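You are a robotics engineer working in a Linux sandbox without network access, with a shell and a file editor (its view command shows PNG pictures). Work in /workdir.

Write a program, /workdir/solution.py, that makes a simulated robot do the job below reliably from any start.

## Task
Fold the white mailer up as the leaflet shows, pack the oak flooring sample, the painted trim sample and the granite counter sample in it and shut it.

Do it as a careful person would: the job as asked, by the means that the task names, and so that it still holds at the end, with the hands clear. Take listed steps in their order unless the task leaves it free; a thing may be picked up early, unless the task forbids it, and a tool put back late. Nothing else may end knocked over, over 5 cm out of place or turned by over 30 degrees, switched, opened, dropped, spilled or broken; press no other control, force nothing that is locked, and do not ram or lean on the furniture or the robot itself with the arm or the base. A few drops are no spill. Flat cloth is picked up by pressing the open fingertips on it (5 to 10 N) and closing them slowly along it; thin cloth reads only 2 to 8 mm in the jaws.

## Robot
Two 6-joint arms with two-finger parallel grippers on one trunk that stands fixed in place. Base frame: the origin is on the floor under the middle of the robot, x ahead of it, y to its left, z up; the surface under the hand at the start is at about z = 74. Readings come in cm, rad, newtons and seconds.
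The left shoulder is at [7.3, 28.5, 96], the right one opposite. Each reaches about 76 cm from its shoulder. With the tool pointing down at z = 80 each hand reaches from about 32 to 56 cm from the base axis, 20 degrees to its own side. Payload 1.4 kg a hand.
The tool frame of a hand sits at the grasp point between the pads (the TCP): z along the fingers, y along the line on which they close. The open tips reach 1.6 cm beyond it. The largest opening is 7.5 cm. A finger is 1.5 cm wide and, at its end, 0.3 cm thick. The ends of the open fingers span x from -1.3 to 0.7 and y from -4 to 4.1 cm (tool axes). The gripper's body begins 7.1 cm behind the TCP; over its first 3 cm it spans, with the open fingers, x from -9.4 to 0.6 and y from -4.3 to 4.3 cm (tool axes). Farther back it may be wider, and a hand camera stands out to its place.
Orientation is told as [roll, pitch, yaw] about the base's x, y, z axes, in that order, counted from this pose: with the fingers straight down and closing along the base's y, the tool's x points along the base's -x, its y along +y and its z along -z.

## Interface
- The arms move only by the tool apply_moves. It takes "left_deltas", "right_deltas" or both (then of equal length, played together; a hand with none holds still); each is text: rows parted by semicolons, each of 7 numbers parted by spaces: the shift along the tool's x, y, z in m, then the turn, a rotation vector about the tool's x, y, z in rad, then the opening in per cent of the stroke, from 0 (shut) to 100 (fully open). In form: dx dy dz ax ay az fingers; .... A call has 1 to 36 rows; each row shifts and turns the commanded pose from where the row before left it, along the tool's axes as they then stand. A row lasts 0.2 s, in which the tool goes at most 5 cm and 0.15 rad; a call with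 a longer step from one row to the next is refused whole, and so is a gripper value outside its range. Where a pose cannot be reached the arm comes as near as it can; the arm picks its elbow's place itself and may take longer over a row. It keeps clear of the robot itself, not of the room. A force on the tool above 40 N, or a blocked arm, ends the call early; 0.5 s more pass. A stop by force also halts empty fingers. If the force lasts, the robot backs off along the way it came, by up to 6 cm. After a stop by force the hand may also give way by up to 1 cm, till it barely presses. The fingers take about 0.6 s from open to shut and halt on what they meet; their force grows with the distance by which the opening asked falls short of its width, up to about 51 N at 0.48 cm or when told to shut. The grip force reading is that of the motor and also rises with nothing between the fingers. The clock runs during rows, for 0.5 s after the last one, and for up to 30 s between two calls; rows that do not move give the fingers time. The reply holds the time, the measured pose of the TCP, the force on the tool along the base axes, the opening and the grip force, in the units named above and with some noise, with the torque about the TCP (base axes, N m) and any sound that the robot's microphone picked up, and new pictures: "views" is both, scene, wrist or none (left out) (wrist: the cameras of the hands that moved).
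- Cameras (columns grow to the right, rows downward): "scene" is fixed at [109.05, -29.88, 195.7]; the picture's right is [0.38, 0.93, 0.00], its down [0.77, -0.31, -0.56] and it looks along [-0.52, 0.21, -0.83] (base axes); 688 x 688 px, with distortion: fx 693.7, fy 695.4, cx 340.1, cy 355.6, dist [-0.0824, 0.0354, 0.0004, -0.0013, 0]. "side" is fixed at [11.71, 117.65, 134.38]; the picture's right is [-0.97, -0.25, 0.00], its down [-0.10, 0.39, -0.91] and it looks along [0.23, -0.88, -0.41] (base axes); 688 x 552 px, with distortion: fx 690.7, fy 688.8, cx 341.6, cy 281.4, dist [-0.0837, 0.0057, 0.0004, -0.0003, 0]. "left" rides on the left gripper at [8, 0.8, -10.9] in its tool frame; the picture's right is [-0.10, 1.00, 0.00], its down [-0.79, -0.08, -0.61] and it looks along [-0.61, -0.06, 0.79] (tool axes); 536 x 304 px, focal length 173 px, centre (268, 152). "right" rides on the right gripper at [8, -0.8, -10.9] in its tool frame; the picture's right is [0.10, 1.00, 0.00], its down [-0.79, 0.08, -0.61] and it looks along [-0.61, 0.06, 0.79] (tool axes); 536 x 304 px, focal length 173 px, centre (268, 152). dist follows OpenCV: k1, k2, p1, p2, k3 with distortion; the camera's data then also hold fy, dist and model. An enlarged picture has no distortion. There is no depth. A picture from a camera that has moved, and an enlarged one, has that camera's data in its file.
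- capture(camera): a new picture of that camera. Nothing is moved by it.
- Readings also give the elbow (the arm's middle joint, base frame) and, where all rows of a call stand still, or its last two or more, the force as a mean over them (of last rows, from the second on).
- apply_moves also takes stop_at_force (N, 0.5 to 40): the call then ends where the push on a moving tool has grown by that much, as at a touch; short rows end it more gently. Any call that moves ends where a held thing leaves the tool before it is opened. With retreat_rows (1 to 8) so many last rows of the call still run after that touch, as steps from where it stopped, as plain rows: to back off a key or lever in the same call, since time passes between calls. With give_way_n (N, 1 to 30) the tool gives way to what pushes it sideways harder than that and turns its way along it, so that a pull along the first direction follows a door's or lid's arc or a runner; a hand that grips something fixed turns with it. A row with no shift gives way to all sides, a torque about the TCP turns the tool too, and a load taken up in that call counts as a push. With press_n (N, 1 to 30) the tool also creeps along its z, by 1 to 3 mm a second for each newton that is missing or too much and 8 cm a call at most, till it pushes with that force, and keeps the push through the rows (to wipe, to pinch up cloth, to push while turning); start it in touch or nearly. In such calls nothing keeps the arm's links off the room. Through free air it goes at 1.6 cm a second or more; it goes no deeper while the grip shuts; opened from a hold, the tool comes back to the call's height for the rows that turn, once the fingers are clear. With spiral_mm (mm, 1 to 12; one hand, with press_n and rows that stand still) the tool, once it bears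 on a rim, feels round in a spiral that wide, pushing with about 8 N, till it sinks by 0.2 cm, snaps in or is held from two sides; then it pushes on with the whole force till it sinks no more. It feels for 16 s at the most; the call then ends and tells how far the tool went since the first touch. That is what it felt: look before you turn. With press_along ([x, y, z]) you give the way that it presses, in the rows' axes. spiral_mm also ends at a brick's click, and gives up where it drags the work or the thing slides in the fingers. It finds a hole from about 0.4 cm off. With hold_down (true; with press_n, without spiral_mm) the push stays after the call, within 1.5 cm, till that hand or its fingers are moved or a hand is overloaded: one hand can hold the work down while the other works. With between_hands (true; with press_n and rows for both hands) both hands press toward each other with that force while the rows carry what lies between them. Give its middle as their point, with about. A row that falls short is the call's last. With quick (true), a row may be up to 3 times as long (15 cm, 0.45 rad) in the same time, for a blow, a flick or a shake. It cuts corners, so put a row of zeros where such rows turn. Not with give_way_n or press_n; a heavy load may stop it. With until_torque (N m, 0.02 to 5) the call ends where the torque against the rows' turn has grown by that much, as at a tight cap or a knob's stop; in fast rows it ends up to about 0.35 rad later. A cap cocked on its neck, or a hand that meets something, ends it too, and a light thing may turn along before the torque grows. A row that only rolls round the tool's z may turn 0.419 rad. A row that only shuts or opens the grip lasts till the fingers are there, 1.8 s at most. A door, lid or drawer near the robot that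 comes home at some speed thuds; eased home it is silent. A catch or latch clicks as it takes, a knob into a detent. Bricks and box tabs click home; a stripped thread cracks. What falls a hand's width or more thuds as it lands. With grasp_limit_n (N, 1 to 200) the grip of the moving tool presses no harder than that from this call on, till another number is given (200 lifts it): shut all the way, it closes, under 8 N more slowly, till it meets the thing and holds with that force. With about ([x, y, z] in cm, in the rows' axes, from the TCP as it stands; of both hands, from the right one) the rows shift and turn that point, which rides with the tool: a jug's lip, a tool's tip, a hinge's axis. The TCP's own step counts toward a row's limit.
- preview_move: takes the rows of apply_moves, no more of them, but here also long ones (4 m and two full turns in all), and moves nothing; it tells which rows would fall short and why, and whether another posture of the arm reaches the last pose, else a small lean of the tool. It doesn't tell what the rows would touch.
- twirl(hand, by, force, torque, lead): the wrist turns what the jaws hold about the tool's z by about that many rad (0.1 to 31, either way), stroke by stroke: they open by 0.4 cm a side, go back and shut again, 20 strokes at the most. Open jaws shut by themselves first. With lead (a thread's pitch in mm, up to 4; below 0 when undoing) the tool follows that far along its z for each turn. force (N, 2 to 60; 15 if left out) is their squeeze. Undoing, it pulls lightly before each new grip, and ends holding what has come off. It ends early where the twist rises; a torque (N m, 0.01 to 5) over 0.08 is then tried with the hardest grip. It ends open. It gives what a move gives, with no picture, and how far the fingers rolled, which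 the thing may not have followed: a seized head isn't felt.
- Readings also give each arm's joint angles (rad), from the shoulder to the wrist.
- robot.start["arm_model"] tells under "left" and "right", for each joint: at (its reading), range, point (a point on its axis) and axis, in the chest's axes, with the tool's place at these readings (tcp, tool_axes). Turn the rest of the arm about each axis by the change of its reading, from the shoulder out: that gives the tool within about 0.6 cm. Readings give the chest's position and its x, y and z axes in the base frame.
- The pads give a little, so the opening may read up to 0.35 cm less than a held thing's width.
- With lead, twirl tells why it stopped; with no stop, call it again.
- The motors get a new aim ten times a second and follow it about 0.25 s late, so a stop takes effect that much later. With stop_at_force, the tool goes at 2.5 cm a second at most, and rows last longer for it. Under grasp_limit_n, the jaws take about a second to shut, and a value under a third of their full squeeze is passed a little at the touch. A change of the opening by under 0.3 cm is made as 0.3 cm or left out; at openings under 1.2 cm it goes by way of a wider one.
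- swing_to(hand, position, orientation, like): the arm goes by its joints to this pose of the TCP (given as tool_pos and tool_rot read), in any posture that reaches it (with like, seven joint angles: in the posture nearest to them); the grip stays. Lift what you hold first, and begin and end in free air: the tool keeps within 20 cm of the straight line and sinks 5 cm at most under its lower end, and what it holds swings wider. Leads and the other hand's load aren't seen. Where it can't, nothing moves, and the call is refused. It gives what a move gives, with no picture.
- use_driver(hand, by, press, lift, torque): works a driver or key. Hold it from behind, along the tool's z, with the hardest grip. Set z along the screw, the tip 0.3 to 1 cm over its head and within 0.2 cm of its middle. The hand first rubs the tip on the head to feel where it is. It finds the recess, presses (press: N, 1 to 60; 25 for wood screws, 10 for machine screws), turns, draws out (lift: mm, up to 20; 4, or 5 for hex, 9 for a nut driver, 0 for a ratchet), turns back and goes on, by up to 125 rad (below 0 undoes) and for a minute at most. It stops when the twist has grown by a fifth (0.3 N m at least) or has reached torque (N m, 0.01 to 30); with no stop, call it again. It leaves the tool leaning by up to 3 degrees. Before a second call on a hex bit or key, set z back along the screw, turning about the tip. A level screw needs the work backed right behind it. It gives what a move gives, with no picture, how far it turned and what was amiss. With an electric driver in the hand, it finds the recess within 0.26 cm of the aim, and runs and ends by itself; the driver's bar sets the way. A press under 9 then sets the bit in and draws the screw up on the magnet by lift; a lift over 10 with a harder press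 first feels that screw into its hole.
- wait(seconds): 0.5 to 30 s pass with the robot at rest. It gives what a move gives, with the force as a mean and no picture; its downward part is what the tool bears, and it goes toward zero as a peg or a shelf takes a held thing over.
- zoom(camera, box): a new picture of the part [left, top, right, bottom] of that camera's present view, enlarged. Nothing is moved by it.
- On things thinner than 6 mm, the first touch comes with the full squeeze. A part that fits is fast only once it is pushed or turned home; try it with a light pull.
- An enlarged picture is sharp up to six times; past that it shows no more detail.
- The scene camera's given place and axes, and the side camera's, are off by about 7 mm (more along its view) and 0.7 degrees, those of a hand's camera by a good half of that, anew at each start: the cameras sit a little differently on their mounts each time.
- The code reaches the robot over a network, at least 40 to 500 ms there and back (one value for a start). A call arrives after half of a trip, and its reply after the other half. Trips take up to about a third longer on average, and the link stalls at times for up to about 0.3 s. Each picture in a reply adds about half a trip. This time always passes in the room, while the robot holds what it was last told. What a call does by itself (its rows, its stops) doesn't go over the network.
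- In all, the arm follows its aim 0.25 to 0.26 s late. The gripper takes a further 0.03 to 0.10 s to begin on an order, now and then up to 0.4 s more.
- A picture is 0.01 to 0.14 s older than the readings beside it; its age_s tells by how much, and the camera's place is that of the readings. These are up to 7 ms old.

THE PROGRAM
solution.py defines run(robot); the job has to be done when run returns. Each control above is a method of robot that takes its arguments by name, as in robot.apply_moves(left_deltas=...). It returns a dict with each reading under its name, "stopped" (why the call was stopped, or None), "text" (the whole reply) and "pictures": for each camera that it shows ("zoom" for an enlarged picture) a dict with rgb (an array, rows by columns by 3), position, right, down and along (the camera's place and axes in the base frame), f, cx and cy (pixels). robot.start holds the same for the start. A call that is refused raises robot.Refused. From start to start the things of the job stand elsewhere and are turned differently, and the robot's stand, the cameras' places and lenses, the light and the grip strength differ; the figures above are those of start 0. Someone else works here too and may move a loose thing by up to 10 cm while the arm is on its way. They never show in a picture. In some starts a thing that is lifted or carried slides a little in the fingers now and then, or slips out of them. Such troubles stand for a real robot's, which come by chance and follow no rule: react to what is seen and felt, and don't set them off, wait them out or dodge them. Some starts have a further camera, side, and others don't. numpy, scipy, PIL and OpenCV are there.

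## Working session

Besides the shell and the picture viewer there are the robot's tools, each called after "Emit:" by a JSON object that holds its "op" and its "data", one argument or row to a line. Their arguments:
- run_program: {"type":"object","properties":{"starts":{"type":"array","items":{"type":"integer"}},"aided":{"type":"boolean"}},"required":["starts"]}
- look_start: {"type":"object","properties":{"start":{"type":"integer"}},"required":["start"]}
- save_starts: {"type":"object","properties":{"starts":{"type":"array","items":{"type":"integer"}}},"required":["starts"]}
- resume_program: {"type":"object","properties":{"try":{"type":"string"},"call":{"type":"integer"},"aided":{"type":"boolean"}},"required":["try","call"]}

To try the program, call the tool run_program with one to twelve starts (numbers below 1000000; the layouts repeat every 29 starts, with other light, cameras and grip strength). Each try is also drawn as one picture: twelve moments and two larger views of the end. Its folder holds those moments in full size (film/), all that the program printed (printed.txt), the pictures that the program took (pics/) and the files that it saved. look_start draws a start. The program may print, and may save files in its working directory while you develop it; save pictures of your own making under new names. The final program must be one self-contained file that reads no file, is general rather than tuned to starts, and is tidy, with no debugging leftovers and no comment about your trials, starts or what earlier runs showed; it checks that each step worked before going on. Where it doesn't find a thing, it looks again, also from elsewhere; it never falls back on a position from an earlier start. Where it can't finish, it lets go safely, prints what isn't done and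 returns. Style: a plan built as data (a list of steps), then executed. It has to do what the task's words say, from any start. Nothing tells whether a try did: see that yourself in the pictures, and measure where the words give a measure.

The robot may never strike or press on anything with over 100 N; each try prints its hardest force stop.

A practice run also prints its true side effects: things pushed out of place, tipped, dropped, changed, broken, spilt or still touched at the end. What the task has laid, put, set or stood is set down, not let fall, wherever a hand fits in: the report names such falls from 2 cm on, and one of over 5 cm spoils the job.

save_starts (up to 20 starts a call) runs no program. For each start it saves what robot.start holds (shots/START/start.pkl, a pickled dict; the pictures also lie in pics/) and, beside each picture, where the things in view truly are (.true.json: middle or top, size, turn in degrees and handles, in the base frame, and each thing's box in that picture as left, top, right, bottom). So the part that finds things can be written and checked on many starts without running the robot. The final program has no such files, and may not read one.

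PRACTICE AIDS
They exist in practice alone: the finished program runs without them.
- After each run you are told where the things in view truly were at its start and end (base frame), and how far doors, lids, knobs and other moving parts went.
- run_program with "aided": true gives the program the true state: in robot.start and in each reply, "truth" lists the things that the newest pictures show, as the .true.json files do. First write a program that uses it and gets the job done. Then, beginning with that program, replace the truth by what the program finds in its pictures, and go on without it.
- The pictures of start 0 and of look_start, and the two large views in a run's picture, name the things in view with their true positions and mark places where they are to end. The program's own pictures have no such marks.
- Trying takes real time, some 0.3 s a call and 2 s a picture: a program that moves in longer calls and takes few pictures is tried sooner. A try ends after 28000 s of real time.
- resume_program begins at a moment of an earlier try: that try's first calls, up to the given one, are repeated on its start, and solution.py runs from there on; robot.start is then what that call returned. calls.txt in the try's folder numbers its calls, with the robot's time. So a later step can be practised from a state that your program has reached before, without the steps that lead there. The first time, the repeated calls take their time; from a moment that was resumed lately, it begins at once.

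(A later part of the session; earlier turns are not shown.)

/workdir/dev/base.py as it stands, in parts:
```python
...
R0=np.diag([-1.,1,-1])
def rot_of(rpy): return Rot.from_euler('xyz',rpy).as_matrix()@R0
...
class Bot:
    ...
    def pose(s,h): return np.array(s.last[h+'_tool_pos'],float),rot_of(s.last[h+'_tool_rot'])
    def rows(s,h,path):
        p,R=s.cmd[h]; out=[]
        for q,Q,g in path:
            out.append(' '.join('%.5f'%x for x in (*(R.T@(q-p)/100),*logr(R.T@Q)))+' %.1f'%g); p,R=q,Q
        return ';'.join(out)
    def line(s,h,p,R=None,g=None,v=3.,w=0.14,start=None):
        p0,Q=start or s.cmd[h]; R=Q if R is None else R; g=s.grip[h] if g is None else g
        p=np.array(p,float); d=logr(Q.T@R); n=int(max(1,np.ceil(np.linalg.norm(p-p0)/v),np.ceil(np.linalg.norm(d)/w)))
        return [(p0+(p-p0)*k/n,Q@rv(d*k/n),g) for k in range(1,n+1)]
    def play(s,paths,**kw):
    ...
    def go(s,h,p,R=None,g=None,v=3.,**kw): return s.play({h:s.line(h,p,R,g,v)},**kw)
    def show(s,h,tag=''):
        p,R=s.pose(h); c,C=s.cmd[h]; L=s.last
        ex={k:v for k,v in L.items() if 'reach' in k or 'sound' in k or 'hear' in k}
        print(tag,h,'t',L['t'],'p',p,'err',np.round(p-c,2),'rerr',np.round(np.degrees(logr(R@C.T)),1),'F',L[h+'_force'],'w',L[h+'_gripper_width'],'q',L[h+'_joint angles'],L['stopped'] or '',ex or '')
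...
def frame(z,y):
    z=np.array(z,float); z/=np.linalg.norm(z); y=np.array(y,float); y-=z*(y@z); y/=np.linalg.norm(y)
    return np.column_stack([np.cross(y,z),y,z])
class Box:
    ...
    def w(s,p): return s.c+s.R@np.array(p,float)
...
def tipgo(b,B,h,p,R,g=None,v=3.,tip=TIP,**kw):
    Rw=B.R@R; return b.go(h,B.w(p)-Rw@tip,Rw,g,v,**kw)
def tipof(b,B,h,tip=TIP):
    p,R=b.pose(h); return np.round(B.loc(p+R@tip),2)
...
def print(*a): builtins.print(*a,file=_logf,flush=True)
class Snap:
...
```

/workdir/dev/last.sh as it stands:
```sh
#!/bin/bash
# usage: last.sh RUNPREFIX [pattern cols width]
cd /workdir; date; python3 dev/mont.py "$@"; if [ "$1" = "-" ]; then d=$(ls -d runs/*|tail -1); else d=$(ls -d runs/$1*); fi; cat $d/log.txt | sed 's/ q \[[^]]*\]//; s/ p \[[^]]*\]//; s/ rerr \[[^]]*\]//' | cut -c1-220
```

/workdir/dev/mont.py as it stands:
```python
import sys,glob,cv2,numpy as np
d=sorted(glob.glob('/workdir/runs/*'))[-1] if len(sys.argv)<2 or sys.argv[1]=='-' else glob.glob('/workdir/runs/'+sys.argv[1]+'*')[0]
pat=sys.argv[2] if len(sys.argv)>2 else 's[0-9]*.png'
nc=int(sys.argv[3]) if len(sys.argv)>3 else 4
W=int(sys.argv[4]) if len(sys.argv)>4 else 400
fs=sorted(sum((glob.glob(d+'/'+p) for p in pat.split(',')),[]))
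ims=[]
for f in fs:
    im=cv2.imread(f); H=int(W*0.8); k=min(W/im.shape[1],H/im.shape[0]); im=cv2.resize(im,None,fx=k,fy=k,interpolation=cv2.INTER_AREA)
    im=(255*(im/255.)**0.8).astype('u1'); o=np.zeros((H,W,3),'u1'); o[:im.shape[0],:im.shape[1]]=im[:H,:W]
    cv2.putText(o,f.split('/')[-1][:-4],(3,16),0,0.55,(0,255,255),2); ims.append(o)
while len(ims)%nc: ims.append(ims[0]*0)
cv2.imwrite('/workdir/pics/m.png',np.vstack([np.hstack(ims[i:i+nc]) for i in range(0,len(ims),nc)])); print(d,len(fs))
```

Emit:
{"op": "run_program", "data": {
  "starts": [14,7,24,3],
  "aided": true
}}

```text
start 14: the program ran to its end; ended at 40 s after 29 calls; force stops 0; side effects: sample box is still touched; picture: runs/008_start14/film.png
truly, at the start (base frame, cm): white mailer middle [41.3, 10.7, 74.1], turned -101.0 degrees; oak flooring sample middle [39.4, 47.0, 74.8], turned 150.0 degrees; white mailer inside top [41.7, 10.6, 74.3], turned -101.0 degrees; painted trim sample middle [64.0, -12.5, 74.8], turned -4.0 degrees; granite counter sample middle [44.6, -21.1, 74.8], turned 40.0 degrees; white mailer front wall middle [32.5, 12.4, 74.1], turned to -0.0 degrees (shut 90.0, open 0.0); white mailer left front ear middle [34.8, 23.5, 74.1], turned to -0.0 degrees (shut 90.0, open 0.0); white mailer right front ear middle [30.5, 1.2, 74.1], turned to -0.0 degrees (shut 90.0, open 0.0); white mailer left outer wall middle [43.7, 23.3, 74.1], turned to -0.0 degrees (shut 90.0, open 0.0); white mailer left wall top middle [44.4, 27.2, 74.1], turned to 0.0 degrees (shut 90.0, open 0.0); white mailer right outer wall middle [38.8, -2.0, 74.1], turned to -0.0 degrees (shut 90.0, open 0.0); white mailer back wall middle [50.1, 9.0, 74.1], turned to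 -0.0 degrees (shut 90.0, open 0.0); white mailer left inner wall middle [45.2, 30.9, 74.1], turned to 0.0 degrees (shut 90.0, open 0.0); white mailer left back ear middle [52.1, 20.2, 74.1], turned to 0.0 degrees (shut 90.0, open 0.0); white mailer right wall top middle [38.1, -5.8, 74.1], turned to 0.0 degrees (shut 90.0, open 0.0); white mailer right back ear middle [47.8, -2.2, 74.1], turned to 0.0 degrees (shut 90.0, open 0.0)
truly, at the end (base frame, cm): white mailer middle [41.3, 10.7, 74.1], turned -101.0 degrees; oak flooring sample middle [39.4, 47.0, 74.8], turned 150.0 degrees; white mailer inside top [41.7, 10.6, 74.3], turned -101.0 degrees; painted trim sample middle [64.0, -12.5, 74.8], turned -4.0 degrees; granite counter sample middle [44.6, -21.1, 74.8], turned 40.0 degrees; white mailer left outer wall middle [43.7, 23.3, 74.1], turned to 0.0 degrees (shut 90.0, open 0.0); white mailer left front ear middle [34.8, 23.5, 74.1], turned to 0.0 degrees (shut 90.0, open 0.0); white mailer front wall middle [32.5, 12.3, 74.1], turned to 0.0 degrees (shut 90.0, open 0.0); white mailer left wall top middle [44.4, 27.1, 74.1], turned to -0.0 degrees (shut 90.0, open 0.0); white mailer left back ear middle [52.1, 20.2, 74.1], turned to 0.0 degrees (shut 90.0, open 0.0); white mailer right front ear middle [30.5, 1.1, 74.2], turned to -0.0 degrees (shut 90.0, open 0.0); white mailer back wall middle [50.1, 9.0, 74.1], turned to -0.0 degrees (shut 90.0, open 0.0); white mailer left inner wall middle [45.2, 30.9, 74.1], turned to -0.0 degrees (shut 90.0, open 0.0); white mailer right outer wall middle [38.8, -2.0, 74.1], turned to -0.0 degrees (shut 90.0, open 0.0); white mailer right wall top middle [38.1, -5.8, 74.1], turned to 0.0 degrees (shut 90.0, open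 0.0); white mailer right inner wall middle [37.4, -9.6, 74.1], turned to 0.0 degrees (shut 90.0, open 0.0)
truly, parts that move: white mailer front wall turns from 90 (shut) to 0 (open) degrees: -0 at the start, -0 to -0 on the way, 0 at the end; white mailer left front ear turns from 90 (shut) to 0 (open) degrees: -0 at the start, -0 to -0 on the way, 0 at the end; white mailer right front ear turns from 90 (shut) to 0 (open) degrees: -0 at the start, -0 to -0 on the way, -0 at the end; white mailer left outer wall turns from 90 (shut) to 0 (open) degrees: -0 at the start, -0 to -0 on the way, 0 at the end; white mailer left wall top turns from 90 (shut) to 0 (open) degrees: 0 at the start, 0 to 0 on the way, -0 at the end; white mailer right outer wall turns from 90 (shut) to 0 (open) degrees: -0 at the start, -0 to -0 on the way, -0 at the end; white mailer back wall turns from 90 (shut) to 0 (open) degrees: -0 at the start, -0 to -0 on the way, -0 at the end; white mailer left inner wall turns from 90 (shut) to 0 (open) degrees: 0 at the start, 0 to 0 on the way, -0 at the end

start 7: the program ran to its end; ended at 16 s after 20 calls; force stops 0; side effects: sample box is still touched; picture: runs/008_start7/film.png
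truly, at the start (base frame, cm): white mailer middle [36.2, -7.3, 74.1], turned -95.0 degrees; oak flooring sample middle [52.5, 18.7, 74.8], turned -169.0 degrees; white mailer inside top [36.6, -7.4, 74.3], turned -95.0 degrees; painted trim sample middle [49.7, -33.7, 74.8], turned -134.0 degrees; granite counter sample middle [33.1, -37.6, 74.8], turned 133.0 degrees; white mailer left front ear middle [28.5, 4.8, 74.1], turned to -0.0 degrees (shut 90.0, open 0.0); white mailer front wall middle [27.3, -6.5, 74.1], turned to 0.0 degrees (shut 90.0, open 0.0); white mailer left outer wall middle [37.4, 5.5, 74.1], turned to -0.0 degrees (shut 90.0, open 0.0); white mailer right inner wall middle [34.3, -27.9, 74.1], turned to 0.0 degrees (shut 90.0, open 0.0); white mailer left wall top middle [37.8, 9.4, 74.1], turned to 0.0 degrees (shut 90.0, open 0.0); white mailer right wall top middle [34.6, -24.0, 74.1], turned to 0.0 degrees (shut 90.0, open 0.0); white mailer right outer wall middle [35.0, -20.2, 74.1], turned to -0.0 degrees (shut 90.0, open 0.0); white mailer left inner wall middle [38.2, 13.2, 74.1], turned to 0.0 degrees (shut 90.0, open 0.0); white mailer right back ear middle [43.9, -19.5, 74.1], turned to 0.0 degrees (shut 90.0, open 0.0); white mailer right front ear middle [26.4, -17.8, 74.1], turned to -0.0 degrees (shut 90.0, open 0.0); white mailer left back ear middle [46.1, 3.2, 74.1], turned to 0.0 degrees (shut 90.0, open 0.0)
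truly, at the end (base frame, cm): white mailer middle [36.4, -6.9, 74.1], turned -96.0 degrees; oak flooring sample middle [52.5, 18.7, 74.8], turned -169.0 degrees; white mailer inside top [36.8, -7.0, 74.3], turned -96.0 degrees; painted trim sample middle [49.7, -33.7, 74.8], turned -134.0 degrees; granite counter sample middle [33.1, -37.6, 74.8], turned 133.0 degrees; white mailer back wall middle [45.3, -7.8, 74.1], turned to 0.0 degrees (shut 90.0, open 0.0); white mailer left back ear middle [46.2, 3.0, 75.7], turned to 39.7 degrees (shut 90.0, open 0.0); white mailer right outer wall middle [35.2, -19.8, 74.2], turned to 0.0 degrees (shut 90.0, open 0.0); white mailer right back ear middle [44.1, -19.1, 74.2], turned to 0.0 degrees (shut 90.0, open 0.0); white mailer front wall middle [27.5, -6.1, 74.2], turned to 0.0 degrees (shut 90.0, open 0.0); white mailer right front ear middle [26.5, -17.4, 74.2], turned to 0.0 degrees (shut 90.0, open 0.0); white mailer right wall top middle [34.8, -23.6, 74.2], turned to -0.0 degrees (shut 90.0, open 0.0); white mailer left outer wall middle [37.6, 5.9, 74.2], turned to 0.0 degrees (shut 90.0, open 0.0); white mailer left lid wing middle [55.1, 2.1, 74.2], turned to 0.0 degrees (shut 90.0, open 0.0); white mailer left wall top middle [38.0, 9.8, 74.2], turned to 0.0 degrees (shut 90.0, open 0.0); white mailer lid middle [54.1, -8.6, 74.2], turned to 0.0 degrees (shut 90.0, open 0.0)
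truly, parts that move: white mailer left front ear turns from 90 (shut) to 0 (open) degrees: -0 at the start, -0 to -0 on the way, -0 at the end; white mailer front wall turns from 90 (shut) to 0 (open) degrees: 0 at the start, 0 to 0 on the way, 0 at the end; white mailer left outer wall turns from 90 (shut) to 0 (open) degrees: -0 at the start, -0 to -0 on the way, 0 at the end; white mailer right inner wall turns from 90 (shut) to 0 (open) degrees: 0 at the start, 0 to 0 on the way, 0 at the end; white mailer left wall top turns from 90 (shut) to 0 (open) degrees: 0 at the start, 0 to 0 on the way, 0 at the end; white mailer right wall top turns from 90 (shut) to 0 (open) degrees: 0 at the start, 0 to 0 on the way, -0 at the end; white mailer right outer wall turns from 90 (shut) to 0 (open) degrees: -0 at the start, -0 to -0 on the way, 0 at the end; white mailer left inner wall turns from 90 (shut) to 0 (open) degrees: 0 at the start, 0 to 0 on the way, 0 at the end

start 24: the program ran to its end; ended at 25 s after 20 calls; force stops 0; side effects: sample box is still touched; picture: runs/008_start24/film.png
truly, at the start (base frame, cm): white mailer middle [41.0, 3.7, 74.1], turned -91.0 degrees; oak flooring sample middle [59.3, 35.6, 74.8], turned -178.0 degrees; white mailer inside top [41.4, 3.7, 74.3], turned -91.0 degrees; painted trim sample middle [62.5, -27.6, 74.8], turned 48.0 degrees; granite counter sample middle [37.4, -31.6, 74.8], turned -91.0 degrees; white mailer right front ear middle [32.0, -7.5, 74.1], turned to -0.0 degrees (shut 90.0, open 0.0); white mailer right wall top middle [40.7, -13.0, 74.1], turned to 0.0 degrees (shut 90.0, open 0.0); white mailer right inner wall middle [40.7, -16.9, 74.1], turned to 0.0 degrees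 (shut 90.0, open 0.0); white mailer right outer wall middle [40.8, -9.2, 74.1], turned to -0.0 degrees (shut 90.0, open 0.0); white mailer front wall middle [32.0, 3.9, 74.1], turned to 0.0 degrees (shut 90.0, open 0.0); white mailer left front ear middle [32.3, 15.3, 74.1], turned to -0.0 degrees (shut 90.0, open 0.0); white mailer right back ear middle [49.6, -7.8, 74.1], turned to 0.0 degrees (shut 90.0, open 0.0); white mailer left outer wall middle [41.1, 16.6, 74.1], turned to -0.0 degrees (shut 90.0, open 0.0); white mailer left wall top middle [41.2, 20.5, 74.1], turned to 0.0 degrees (shut 90.0, open 0.0); white mailer left inner wall middle [41.2, 24.3, 74.1], turned to 0.0 degrees (shut 90.0, open 0.0); white mailer back wall middle [49.9, 3.6, 74.1], turned to -0.0 degrees (shut 90.0, open 0.0)
truly, at the end (base frame, cm): white mailer middle [41.2, 4.1, 74.1], turned -91.0 degrees; oak flooring sample middle [59.3, 35.6, 74.8], turned -178.0 degrees; white mailer inside top [41.6, 4.1, 74.3], turned -91.0 degrees; painted trim sample middle [62.5, -27.6, 74.8], turned 48.0 degrees; granite counter sample middle [37.4, -31.6, 74.8], turned -91.0 degrees; white mailer back wall middle [50.1, 4.0, 74.1], turned to -0.0 degrees (shut 90.0, open 0.0); white mailer right outer wall middle [41.0, -8.8, 74.1], turned to 0.0 degrees (shut 90.0, open 0.0); white mailer left inner wall middle [41.5, 24.2, 76.0], turned to 32.9 degrees (shut 90.0, open 0.0); white mailer right back ear middle [49.8, -7.4, 74.2], turned to 0.0 degrees (shut 90.0, open 0.0); white mailer front wall middle [32.3, 4.2, 74.2], turned to 0.0 degrees (shut 90.0, open 0.0); white mailer left wall top middle [41.4, 20.9, 74.2], turned to -0.3 degrees (shut 90.0, open 0.0); white mailer left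 outer wall middle [41.4, 17.0, 74.2], turned to 0.0 degrees (shut 90.0, open 0.0); white mailer right front ear middle [32.2, -7.1, 74.2], turned to 0.0 degrees (shut 90.0, open 0.0); white mailer right wall top middle [40.9, -12.7, 74.2], turned to -0.0 degrees (shut 90.0, open 0.0); white mailer left back ear middle [50.2, 15.4, 74.2], turned to 0.0 degrees (shut 90.0, open 0.0); white mailer lid middle [58.9, 3.9, 74.1], turned to 0.0 degrees (shut 90.0, open 0.0)
truly, parts that move: white mailer right front ear turns from 90 (shut) to 0 (open) degrees: -0 at the start, -0 to -0 on the way, 0 at the end; white mailer right wall top turns from 90 (shut) to 0 (open) degrees: 0 at the start, 0 to 0 on the way, -0 at the end; white mailer right inner wall turns from 90 (shut) to 0 (open) degrees: 0 at the start, 0 to 0 on the way, 0 at the end; white mailer right outer wall turns from 90 (shut) to 0 (open) degrees: -0 at the start, -0 to -0 on the way, 0 at the end; white mailer front wall turns from 90 (shut) to 0 (open) degrees: 0 at the start, 0 to 0 on the way, 0 at the end; white mailer left front ear turns from 90 (shut) to 0 (open) degrees: -0 at the start, -0 to -0 on the way, 0 at the end; white mailer right back ear turns from 90 (shut) to 0 (open) degrees: 0 at the start, 0 to 0 on the way, 0 at the end; white mailer left outer wall turns from 90 (shut) to 0 (open) degrees: -0 at the start, -0 to 1.8 on the way, 0 at the end

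start 3: the program ran to its end; ended at 19 s after 20 calls; force stops 0; side effects: sample box is still touched; picture: runs/008_start3/film.png
truly, at the start (base frame, cm): white mailer middle [29.7, 3.5, 74.1], turned -92.0 degrees; oak flooring sample middle [41.1, 31.3, 74.8], turned -123.0 degrees; white mailer inside top [30.1, 3.4, 74.3], turned -92.0 degrees; painted trim sample middle [37.7, -40.0, 74.8], turned -87.0 degrees; granite counter sample middle [48.5, -20.7, 74.8], turned 174.0 degrees; white mailer right inner wall middle [28.8, -17.1, 74.1], turned to 0.0 degrees (shut 90.0, open 0.0); white mailer right wall top middle [29.0, -13.3, 74.1], turned to 0.0 degrees (shut 90.0, open 0.0); white mailer right back ear middle [38.0, -8.3, 74.1], turned to 0.0 degrees (shut 90.0, open 0.0); white mailer right outer wall middle [29.2, -9.4, 74.1], turned to -0.0 degrees (shut 90.0, open 0.0); white mailer left outer wall middle [30.2, 16.4, 74.1], turned to -0.0 degrees (shut 90.0, open 0.0); white mailer left back ear middle [39.0, 14.5, 74.1], turned to 0.0 degrees (shut 90.0, open 0.0); white mailer left wall top middle [30.4, 20.2, 74.1], turned to 0.0 degrees (shut 90.0, open 0.0); white mailer right lid wing middle [46.9, -8.1, 74.1], turned to 0.0 degrees (shut 90.0, open 0.0); white mailer left front ear middle [21.4, 15.2, 74.1], turned to -0.0 degrees (shut 90.0, open 0.0); white mailer back wall middle [38.6, 3.1, 74.1], turned to -0.0 degrees (shut 90.0, open 0.0); white mailer left inner wall middle [30.5, 24.1, 74.1], turned to 0.0 degrees (shut 90.0, open 0.0)
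truly, at the end (base frame, cm): white mailer middle [29.9, 4.1, 74.1], turned -92.0 degrees; oak flooring sample middle [41.1, 31.3, 74.8], turned -123.0 degrees; white mailer inside top [30.3, 4.1, 74.3], turned -92.0 degrees; painted trim sample middle [37.7, -40.0, 74.8], turned -87.0 degrees; granite counter sample middle [48.5, -20.7, 74.8], turned 174.0 degrees; white mailer back wall middle [38.9, 3.7, 74.1], turned to 0.0 degrees (shut 90.0, open 0.0); white mailer left back ear middle [39.2, 15.1, 74.5], turned to 8.5 degrees (shut 90.0, open 0.0); white mailer right outer wall middle [29.4, -8.8, 74.2], turned to 0.0 degrees (shut 90.0, open 0.0); white mailer right back ear middle [38.3, -7.7, 74.2], turned to 0.0 degrees (shut 90.0, open 0.0); white mailer left outer wall middle [30.5, 17.0, 74.2], turned to 0.0 degrees (shut 90.0, open 0.0); white mailer front wall middle [21.0, 4.5, 74.2], turned to 0.0 degrees (shut 90.0, open 0.0); white mailer left wall top middle [30.6, 20.9, 74.2], turned to -0.0 degrees (shut 90.0, open 0.0); white mailer right wall top middle [29.2, -12.7, 74.2], turned to -0.0 degrees (shut 90.0, open 0.0); white mailer right front ear middle [20.7, -6.9, 74.2], turned to 0.0 degrees (shut 90.0, open 0.0); white mailer left lid wing middle [48.1, 14.2, 74.2], turned to 0.0 degrees (shut 90.0, open 0.0); white mailer left inner wall middle [30.8, 24.7, 74.2], turned to -0.0 degrees (shut 90.0, open 0.0)
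truly, parts that move: white mailer right inner wall turns from 90 (shut) to 0 (open) degrees: 0 at the start, 0 to 0 on the way, 0 at the end; white mailer right wall top turns from 90 (shut) to 0 (open) degrees: 0 at the start, 0 to 0 on the way, -0 at the end; white mailer right back ear turns from 90 (shut) to 0 (open) degrees: 0 at the start, 0 to 0 on the way, 0 at the end; white mailer right outer wall turns from 90 (shut) to 0 (open) degrees: -0 at the start, -0 to -0 on the way, 0 at the end; white mailer left outer wall turns from 90 (shut) to 0 (open) degrees: -0 at the start, -0 to -0 on the way, 0 at the end; white mailer left back ear turns from 90 (shut) to 0 (open) degrees: 0 at the start, 0 to 21.7 on the way, 8.5 at the end; white mailer left wall top turns from 90 (shut) to 0 (open) degrees: 0 at the start, 0 to 0 on the way, -0 at the end; white mailer right lid wing turns from 90 (shut) to 0 (open) degrees: 0 at the start, 0 to 0 on the way, 0 at the end
```

```bash
cd /workdir; for d in $(ls -d runs/*|tail -4); do ls -ld --time-style=full-iso $d/solution.py $d/s00.png $d/log.txt $d/film | awk '{print $7,$9}'; dev/last.sh ${d:5:3} 's*.png' 7 260; cp pics/m.png pics/m_${d:5:3}.png; done; python3 -c "
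import cv2,glob,numpy as np
cv2.imwrite('pics/m.png',np.vstack([cv2.imread(f) for f in sorted(glob.glob('pics/m_0*.png'))]))"
```

```text
10:45:55.621513015 runs/008_start14/film
10:44:05.153509600 runs/008_start14/log.txt
10:40:06.213502212 runs/008_start14/s00.png
10:39:19.011367848 runs/008_start14/solution.py
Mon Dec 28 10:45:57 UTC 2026
/workdir/runs/008_start7 9
 right t 4.1 err [0.48 0.15 3.7 ] F [-7.1, -9.2, 21.8] w 0.0  
[ 8.44 13.33  0.01] left t 6.3 err [0.34 2.9  0.03] F [-5.8, 10.4, 1.7] w 7.5  
  ANG 0 push [36.4, -6.9, 74.1] -96.0 0 {}
[ 8.45 13.26  0.78] left t 7.7 err [ 0.36  3.08 -0.72] F [0.9, 5.6, 0.0] w 7.5  
  ANG 1 8 [36.4, -6.9, 74.1] -96.0 0 {'Lback ear': 8}
[ 8.45 13.14  1.48] left t 8.8 err [ 0.37  3.19 -0.7 ] F [-2.0, 7.2, -0.1] w 7.5  
  ANG 2 16 [36.4, -6.9, 74.1] -96.0 0 {'Lback ear': 17}
[ 8.47 12.74  2.43] left t 9.8 err [ 0.38  3.1  -0.37] F [-0.7, 6.3, 0.6] w 7.5  
  ANG 3 26 [36.4, -6.9, 74.1] -96.0 0 {'Lback ear': 28}
[ 8.44 12.11  3.35] left t 10.9 err [0.31 2.8  0.02] F [-4.0, 7.1, 1.4] w 7.5  
  ANG 4 36 [36.4, -6.9, 74.1] -96.0 0 {'Lback ear': 42}
[ 8.48 11.11  4.26] left t 11.9 err [0.28 2.25 0.44] F [-1.5, 4.0, 2.1] w 7.5  
  ANG 5 48 [36.4, -6.9, 74.1] -96.0 0 {'Lback ear': 57}
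[ 8.56 10.09  4.89] left t 13.2 err [0.32 1.74 0.73] F [9.0, -2.3, 4.3] w 7.5  
  ANG 6 60 [36.4, -6.9, 74.1] -96.0 0 {'Lback ear': 71}
[8.56 9.07 5.12] left t 14.2 err [0.26 1.34 0.72] F [-4.7, 4.9, 2.3] w 7.5  
  ANG 7 75 [36.4, -6.9, 74.1] -96.0 0 {'Lback ear': 83}
  ANG 8 rel [36.4, -6.9, 74.1] -96.0 0 {'Lback ear': 40}
10:43:55.437509299 runs/008_start24/film
10:42:16.297506234 runs/008_start24/log.txt
10:40:04.949502173 runs/008_start24/s00.png
10:39:20.193860782 runs/008_start24/solution.py
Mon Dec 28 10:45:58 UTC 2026
/workdir/runs/008_start7 9
 right t 4.1 err [0.48 0.15 3.7 ] F [-7.1, -9.2, 21.8] w 0.0  
[ 8.44 13.33  0.01] left t 6.3 err [0.34 2.9  0.03] F [-5.8, 10.4, 1.7] w 7.5  
  ANG 0 push [36.4, -6.9, 74.1] -96.0 0 {}
[ 8.45 13.26  0.78] left t 7.7 err [ 0.36  3.08 -0.72] F [0.9, 5.6, 0.0] w 7.5  
  ANG 1 8 [36.4, -6.9, 74.1] -96.0 0 {'Lback ear': 8}
[ 8.45 13.14  1.48] left t 8.8 err [ 0.37  3.19 -0.7 ] F [-2.0, 7.2, -0.1] w 7.5  
  ANG 2 16 [36.4, -6.9, 74.1] -96.0 0 {'Lback ear': 17}
[ 8.47 12.74  2.43] left t 9.8 err [ 0.38  3.1  -0.37] F [-0.7, 6.3, 0.6] w 7.5  
  ANG 3 26 [36.4, -6.9, 74.1] -96.0 0 {'Lback ear': 28}
[ 8.44 12.11  3.35] left t 10.9 err [0.31 2.8  0.02] F [-4.0, 7.1, 1.4] w 7.5  
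  ANG 4 36 [36.4, -6.9, 74.1] -96.0 0 {'Lback ear': 42}
[ 8.48 11.11  4.26] left t 11.9 err [0.28 2.25 0.44] F [-1.5, 4.0, 2.1] w 7.5  
  ANG 5 48 [36.4, -6.9, 74.1] -96.0 0 {'Lback ear': 57}
[ 8.56 10.09  4.89] left t 13.2 err [0.32 1.74 0.73] F [9.0, -2.3, 4.3] w 7.5  
  ANG 6 60 [36.4, -6.9, 74.1] -96.0 0 {'Lback ear': 71}
[8.56 9.07 5.12] left t 14.2 err [0.26 1.34 0.72] F [-4.7, 4.9, 2.3] w 7.5  
  ANG 7 75 [36.4, -6.9, 74.1] -96.0 0 {'Lback ear': 83}
  ANG 8 rel [36.4, -6.9, 74.1] -96.0 0 {'Lback ear': 40}
10:43:11.941507955 runs/008_start3/film
10:41:41.289505152 runs/008_start3/log.txt
10:40:00.741502043 runs/008_start3/s00.png
10:39:20.340071040 runs/008_start3/solution.py
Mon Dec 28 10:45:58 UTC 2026
/workdir/runs/008_start7 9
 right t 4.1 err [0.48 0.15 3.7 ] F [-7.1, -9.2, 21.8] w 0.0  
[ 8.44 13.33  0.01] left t 6.3 err [0.34 2.9  0.03] F [-5.8, 10.4, 1.7] w 7.5  
  ANG 0 push [36.4, -6.9, 74.1] -96.0 0 {}
[ 8.45 13.26  0.78] left t 7.7 err [ 0.36  3.08 -0.72] F [0.9, 5.6, 0.0] w 7.5  
  ANG 1 8 [36.4, -6.9, 74.1] -96.0 0 {'Lback ear': 8}
[ 8.45 13.14  1.48] left t 8.8 err [ 0.37  3.19 -0.7 ] F [-2.0, 7.2, -0.1] w 7.5  
  ANG 2 16 [36.4, -6.9, 74.1] -96.0 0 {'Lback ear': 17}
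[ 8.47 12.74  2.43] left t 9.8 err [ 0.38  3.1  -0.37] F [-0.7, 6.3, 0.6] w 7.5  
  ANG 3 26 [36.4, -6.9, 74.1] -96.0 0 {'Lback ear': 28}
[ 8.44 12.11  3.35] left t 10.9 err [0.31 2.8  0.02] F [-4.0, 7.1, 1.4] w 7.5  
  ANG 4 36 [36.4, -6.9, 74.1] -96.0 0 {'Lback ear': 42}
[ 8.48 11.11  4.26] left t 11.9 err [0.28 2.25 0.44] F [-1.5, 4.0, 2.1] w 7.5  
  ANG 5 48 [36.4, -6.9, 74.1] -96.0 0 {'Lback ear': 57}
[ 8.56 10.09  4.89] left t 13.2 err [0.32 1.74 0.73] F [9.0, -2.3, 4.3] w 7.5  
  ANG 6 60 [36.4, -6.9, 74.1] -96.0 0 {'Lback ear': 71}
[8.56 9.07 5.12] left t 14.2 err [0.26 1.34 0.72] F [-4.7, 4.9, 2.3] w 7.5  
  ANG 7 75 [36.4, -6.9, 74.1] -96.0 0 {'Lback ear': 83}
  ANG 8 rel [36.4, -6.9, 74.1] -96.0 0 {'Lback ear': 40}
10:42:44.813507116 runs/008_start7/film
10:41:20.189504499 runs/008_start7/log.txt
10:39:57.653501947 runs/008_start7/s00.png
10:39:18.798105766 runs/008_start7/solution.py
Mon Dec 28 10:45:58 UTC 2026
/workdir/runs/008_start7 9
 right t 4.1 err [0.48 0.15 3.7 ] F [-7.1, -9.2, 21.8] w 0.0  
[ 8.44 13.33  0.01] left t 6.3 err [0.34 2.9  0.03] F [-5.8, 10.4, 1.7] w 7.5  
  ANG 0 push [36.4, -6.9, 74.1] -96.0 0 {}
[ 8.45 13.26  0.78] left t 7.7 err [ 0.36  3.08 -0.72] F [0.9, 5.6, 0.0] w 7.5  
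  ANG 1 8 [36.4, -6.9, 74.1] -96.0 0 {'Lback ear': 8}
[ 8.45 13.14  1.48] left t 8.8 err [ 0.37  3.19 -0.7 ] F [-2.0, 7.2, -0.1] w 7.5  
  ANG 2 16 [36.4, -6.9, 74.1] -96.0 0 {'Lback ear': 17}
[ 8.47 12.74  2.43] left t 9.8 err [ 0.38  3.1  -0.37] F [-0.7, 6.3, 0.6] w 7.5  
  ANG 3 26 [36.4, -6.9, 74.1] -96.0 0 {'Lback ear': 28}
[ 8.44 12.11  3.35] left t 10.9 err [0.31 2.8  0.02] F [-4.0, 7.1, 1.4] w 7.5  
  ANG 4 36 [36.4, -6.9, 74.1] -96.0 0 {'Lback ear': 42}
[ 8.48 11.11  4.26] left t 11.9 err [0.28 2.25 0.44] F [-1.5, 4.0, 2.1] w 7.5  
  ANG 5 48 [36.4, -6.9, 74.1] -96.0 0 {'Lback ear': 57}
[ 8.56 10.09  4.89] left t 13.2 err [0.32 1.74 0.73] F [9.0, -2.3, 4.3] w 7.5  
  ANG 6 60 [36.4, -6.9, 74.1] -96.0 0 {'Lback ear': 71}
[8.56 9.07 5.12] left t 14.2 err [0.26 1.34 0.72] F [-4.7, 4.9, 2.3] w 7.5  
  ANG 7 75 [36.4, -6.9, 74.1] -96.0 0 {'Lback ear': 83}
  ANG 8 rel [36.4, -6.9, 74.1] -96.0 0 {'Lback ear': 40}cat: runs/008_start14: Is a directory
cat: runs/008_start24: Is a directory
cat: runs/008_start3: Is a directory
cat: runs/008_start14: Is a directory
cat: runs/008_start24: Is a directory
cat: runs/008_start3: Is a directory
cat: runs/008_start14: Is a directory
cat: runs/008_start24: Is a directory
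cat: runs/008_start3: Is a directory
cat: runs/008_start14: Is a directory
cat: runs/008_start24: Is a directory
cat: runs/008_start3: Is a directory
```

```bash
cd /workdir; cat > dev/lg.sh <<'E'
#!/bin/bash
# usage: lg.sh 008_start7
cat /workdir/runs/$1/log.txt | sed 's/ q \[[^]]*\]//; s/ p \[[^]]*\]//; s/ rerr \[[^]]*\]//' | cut -c1-200
E
chmod +x dev/lg.sh; rm dev/last.sh; sed -i "s#glob.glob('/workdir/runs/'+sys.argv\[1\]+'\*')\[0\]#'/workdir/runs/'+sys.argv[1]#" dev/mont.py
for s in 24 3; do dev/lg.sh 008_start$s | grep ANG; done; head -5 runs/008_start14/log.txt | cut -c1-330; python3 dev/mont.py 008_start7 's0[0258].png' 4 400; cp pics/m.png pics/a.png; python3 dev/mont.py 008_start14 's0[0246].png' 4 400;  python3 -c "
import cv2,numpy as np
cv2.imwrite('pics/m.png',np.vstack([cv2.imread(f) for f in ['pics/a.png','pics/m.png']]))"
```

```text
  ANG 0 push [41.2, 4.1, 74.1] -91.0 0 {}
  ANG 1 8 [41.2, 4.1, 74.1] -91.0 0 {'Linner': 3, 'Louter': 2, 'Lwall top': 3}
  ANG 2 16 [41.2, 4.1, 74.1] -91.0 0 {'Linner': 9, 'Lwall top': 9}
  ANG 3 26 [41.2, 4.1, 74.1] -91.0 0 {'Linner': 15, 'Lwall top': 15}
  ANG 4 36 [41.2, 4.1, 74.1] -91.0 0 {'Linner': 24, 'Lwall top': 15}
  ANG 5 48 [41.2, 4.1, 74.1] -91.0 0 {'Linner': 36, 'Lwall top': 15}
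  ANG 6 60 [41.2, 4.1, 74.1] -91.0 0 {'Linner': 50, 'Lwall top': 12}
  ANG 7 75 [41.2, 4.1, 74.1] -91.0 0 {'Linner': 68, 'Lwall top': 9}
  ANG 8 rel [41.2, 4.1, 74.1] -91.0 0 {'Linner': 33}
  ANG 0 push [29.9, 4.1, 74.1] -92.0 0 {}
  ANG 1 8 [29.9, 4.1, 74.1] -92.0 0 {}
  ANG 2 16 [29.9, 4.1, 74.1] -92.0 0 {'Lback ear': 6}
  ANG 3 26 [29.9, 4.1, 74.1] -92.0 0 {'Lback ear': 14}
  ANG 4 36 [29.9, 4.1, 74.1] -92.0 0 {'Lback ear': 22}
  ANG 5 48 [29.9, 4.1, 74.1] -92.0 0 {'Lback ear': 8}
  ANG 6 60 [29.9, 4.1, 74.1] -92.0 0 {'Lback ear': 8}
  ANG 7 75 [29.9, 4.1, 74.1] -92.0 0 {'Lback ear': 8}
  ANG 8 rel [29.9, 4.1, 74.1] -92.0 0 {'Lback ear': 8}
 left t 5.3 p [40.62 17.4  75.75] err [ 0.32 -0.21  2.26] rerr [-0.4 -0.   0.1] F [-3.0, 3.2, 11.2] w 0.0 q [0.18, 0.805, 0.0, 1.679, 0.66, 1.183, -0.012]  
[-13.41 -12.38   3.05] right t 6.5 p [24.55  1.19 78.17] err [-3.51 -5.66  6.64] rerr [  4.4   3.7 -10. ] F [0.9, 0.6, -0.2] w 0.0 q [1.292, 0.752, 0.0, 1.74, 0.656, 2.187, 0.108]  {'right hand out of reach, approached as far as the arm can': "row 3 (row 3: the arm would meet the robot's body; short by 1.1 cm and 0.0 rad)"}
[-12.93 -12.86   7.32] right t 8.6 p [24.94  0.63 82.44] err [-3.6  -6.13  6.04] rerr [ 4.1  3.8 -9.9] F [1.3, 0.0, -1.2] w 0.0 q [1.278, 0.644, 0.0, 1.731, 0.768, 2.187, 0.091]  
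  ANG 0 at 15 [41.3, 10.7, 74.1] -101.0 0 {}
[-12.7  -12.44   3.86] right t 10.1 p [25.24  0.99 78.98] err [-3.82 -5.67  6.6 ] rerr [ 4.6  3.7 -9.9] F [-1.6, -3.3, 2.4] w 0.0 q [1.272, 0.726, 0.0, 1.749, 0.656, 2.187, 0.084]  
/workdir/runs/008_start7 4
/workdir/runs/008_start14 4
```

View /workdir/pics/m.png

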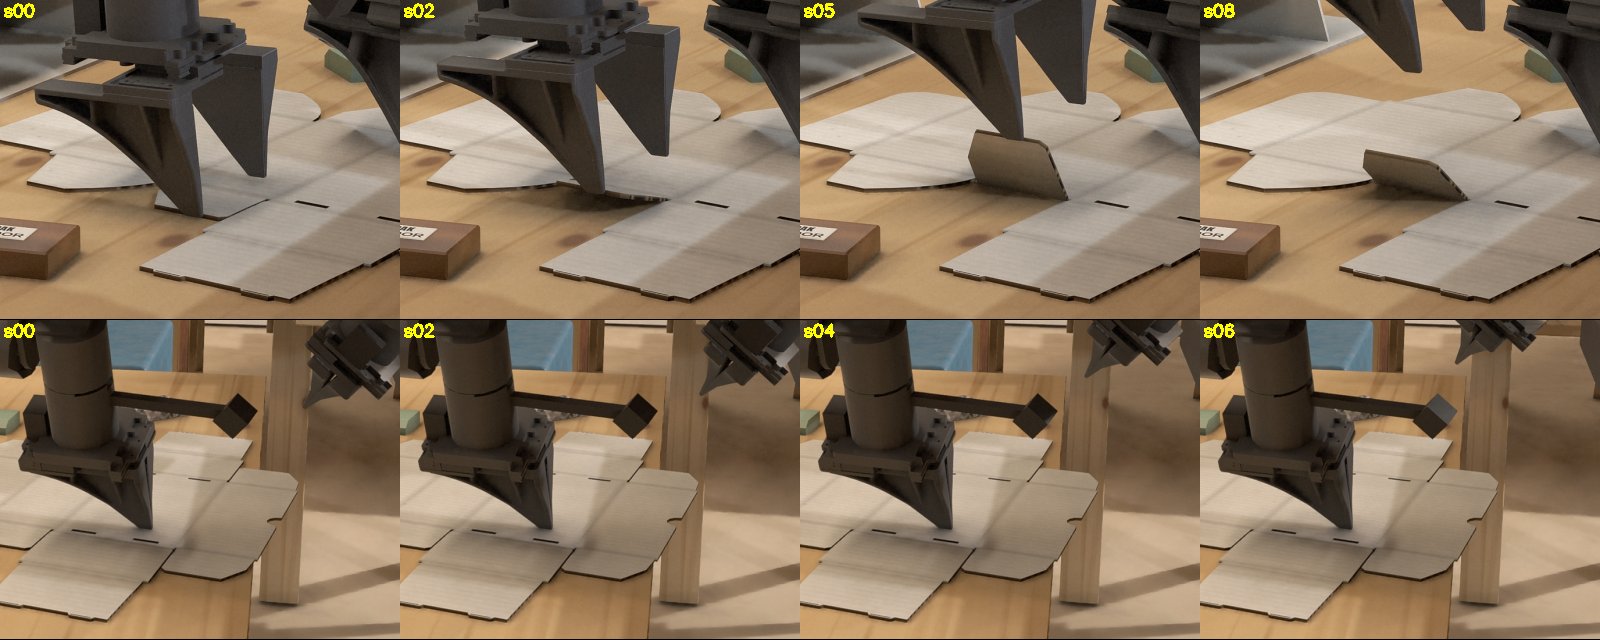

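```bash
cd /workdir
cat >> dev/base.py <<'E'
def path(b,B,h,pts,R,tip,g=None,v=.5,**kw):
    out=[]; st=None; Rw=B.R@R
    for p in pts:
        out+=b.line(h,B.w(p)-Rw@tip,Rw,g,v,start=st); st=out[-1][:2]
    return b.play({h:out},**kw)
_play=Bot.play
def play2(s,paths,**kw):
    r=_play(s,paths,**kw); s.log.append(({h:(p.copy(),R.copy()) for h,(p,R) in s.cmd.items()},{k:v for k,v in r.items() if k!='pictures'}))
    pickle.dump(s.log,open('log.pkl','wb'))
    for k,v in r.items():
        if 'reach' in k: print('!!',k[:5],v); s.cmd[k.split()[0]]=s.pose(k.split()[0])
    return r
Bot.play=play2
E
cat dev/base.py > solution.py; cat >> solution.py <<'E'
def run(robot):
    b=Bot(robot); B=Box(b); L,Rr='left','right'; snap=Snap(robot,B); rad=np.radians
    key=min({25:(39.4,3.9),7:(36.2,-7.3),24:(41,3.7),3:(29.7,3.5),10:(38.4,-13.7)}.items(),key=lambda kv:np.linalg.norm(B.c[:2]-kv[1]))[0]
    Z=np.array([0,0,1.])
    def hold(h,p,lean):
        RH=frame([0,lean,-1],[0,1,0]); tipgo(b,B,h,[*p,5],RH,0,v=4); tipgo(b,B,h,[p[0],p[1],-3.6],RH,0,v=1.5); b.show(h)
    def lift(h,e,d,r,ysign,N=7.5,angs=(8,16,26,36,48,60)):
        e=np.array([*e,0.]); d=np.array([*d,0.]); t=rad(10)
        R=frame(d*np.sin(t)-Z*np.cos(t),-d*ysign); tip=np.array([-.3,3.75*ysign,1.6])
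        tipgo(b,B,h,e-2*d+4*Z,R,100,v=4,tip=tip)
        path(b,B,h,[e-2*d-.4*Z,e+(N/2.7+.8)*d-.3*Z],R,tip,v=.9); e=tipof(b,B,h,tip); b.show(h,e); pts=[]
        for a in angs:
            a=rad(a); u=-d*np.cos(a)+Z*np.sin(a); w=d*np.sin(a)+Z*np.cos(a); F=-N*u+min(N/3,a*8)*w
            pts.append(e+d*r+r*u+d*((F@d)/2.7+.5)+Z*(F[2]/7+.5))
        path(b,B,h,pts,R,tip,v=.5); p=tipof(b,B,h,tip); b.show(h,p); snap('lifted',e+d*r,12)
        path(b,B,h,[p-d*1+3*Z],R,tip,v=1.5); snap('rel',e+d*r,12)
        return e+d*r
    def over(h,H,d,r,ysign,seq,tilt=25):
        d=np.array([*d,0.]); t=rad(tilt); R=frame(d*np.sin(t)-Z*np.cos(t),-d*ysign); tip=np.array([-.3,-.3*ysign,1.6])
        P=lambda a,rr=r:H+rr*(-d*np.cos(rad(a))+Z*np.sin(rad(a)))
        tipgo(b,B,h,H-d*(r+3.5)+Z*8,R,0,tip=tip); path(b,B,h,[H-d*(r+3.5)+Z*1,P(12)],R,tip,v=2); cur=12
        for a,back,wait in seq:
            path(b,B,h,[P(x) for x in np.arange(cur,a,15)[1:]]+[P(a)],R,tip,v=1.5)
            if wait: robot.wait(seconds=wait)
            b.show(h,tipof(b,B,h,tip)); snap('at %d'%a,H,12)
            path(b,B,h,[P(x) for x in np.arange(min(a,170),back,-20)[1:]]+[P(back)],R,tip,v=2); snap('back %d'%back,H,12); cur=back
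        path(b,B,h,[P(back)+8*Z-2*d],R,tip,v=2); snap('free',H,12)
    if key==7:
        hold(Rr,(0,-6),.25); H=lift(L,(8.4,13.85),(0,-1),4.85,1)
        over(L,H,(0,-1),3.6,1,[(125,30,0),(155,40,0),(195,50,0),(195,50,5)])
    if key==24:
        hold(L,(2,8),-.45); H=lift(Rr,(-12.46,-4),(1,0),7.05,1,N=9)
        over(Rr,H,(1,0),5,1,[(100,20,0),(140,35,0),(190,50,0)],tilt=15)
    if key==25:
        hold(Rr,(0,-3),.25); H=lift(L,(0,23.8),(0,-1),7,1)
        over(L,H,(0,-1),5,1,[(140,30,0),(190,40,0)])
        over(L,H+[0,-7.5,0],(0,-1),8,1,[(60,12,0)])
    if key in(3,10):
        rng=np.random.default_rng(key); out=[]; pics=[]
        def view(h):
            r=robot.capture(camera=h); pics.append((h,r['pictures'][h],b.last[h+'_joint angles'],b.pose(h),b.last[h+'_gripper_width']))
        def sweep(h,n,f):
            for i in range(n):
                p,R=f(); p0,Q=b.cmd[h]; st=np.array([p0[0],p0[1],p0[2]])
                pth=b.line(h,st,R,v=50,w=.5); k=len(pth); pth+=[(st+(p-st)*(.35+.65*j/(35-k)),R,b.grip[h]) for j in range(36-k)]
                try: r=robot.preview_move(**{h+'_deltas':b.rows(h,pth)}); out.append((h,pth,r['text'],{a:b.pose(a) for a in(L,Rr)},dict(b.grip)))
                except robot.Refused as e: print('ref',e)
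        rr=lambda s:rot_of([rng.uniform(-.5,.5),rng.uniform(-.6,.2),rng.uniform(-1,1.9)*s])
        if key==3:
            b.play({L:b.line(L,[35,45,92],R0,v=4),Rr:b.line(Rr,[36,-16,84],R0,v=4)})
            sweep(Rr,50,lambda:(np.array([5,rng.uniform(-25,8),rng.uniform(76,88)]),rr(1)))
            for p,rpy in(([34,8,80],[-.3,0,0]),([34,5,80],[-.3,0,-1.2])):
                b.play({L:b.line(L,p,rot_of(rpy),0,v=4),Rr:b.line(Rr,[34,-20,82],R0,v=4)})
                sweep(Rr,30,lambda:(np.array([34+rng.uniform(-8,8),8,rng.uniform(77,86)]),rr(1)))
            pickle.dump(out,open('prev.pkl','wb')); print(out[0][2]); print(out[-1][2])
        else:
            b.play({L:b.line(L,[30,35,92],R0,v=4)})
            for h,s in((Rr,-1),(L,1)):
                for P,rpy,g in(((0,0,15),(0,0,0),100),((0,4*s,8),(0,0,0),100),((0,20*s,3),(-.2*s,0,0),100),((8,12*s,3),(-.2*s,0,0),100),((8,12*s,3),(-.6*s,-.3,0),0),((-10,4*s,4),(0,-.2,-1.5*s),100),((0,4*s,2),(-.3*s,0,0),0),((12,4*s,10),(0,-.4,0),40)):
                    tipgo(b,B,h,P,rot_of(rpy),g,v=4); view(h)
                b.go(h,[30,35*s,92],R0,100,v=4)
            pickle.dump(pics,open('pics.pkl','wb'))
E
```

```text
(no output)
```

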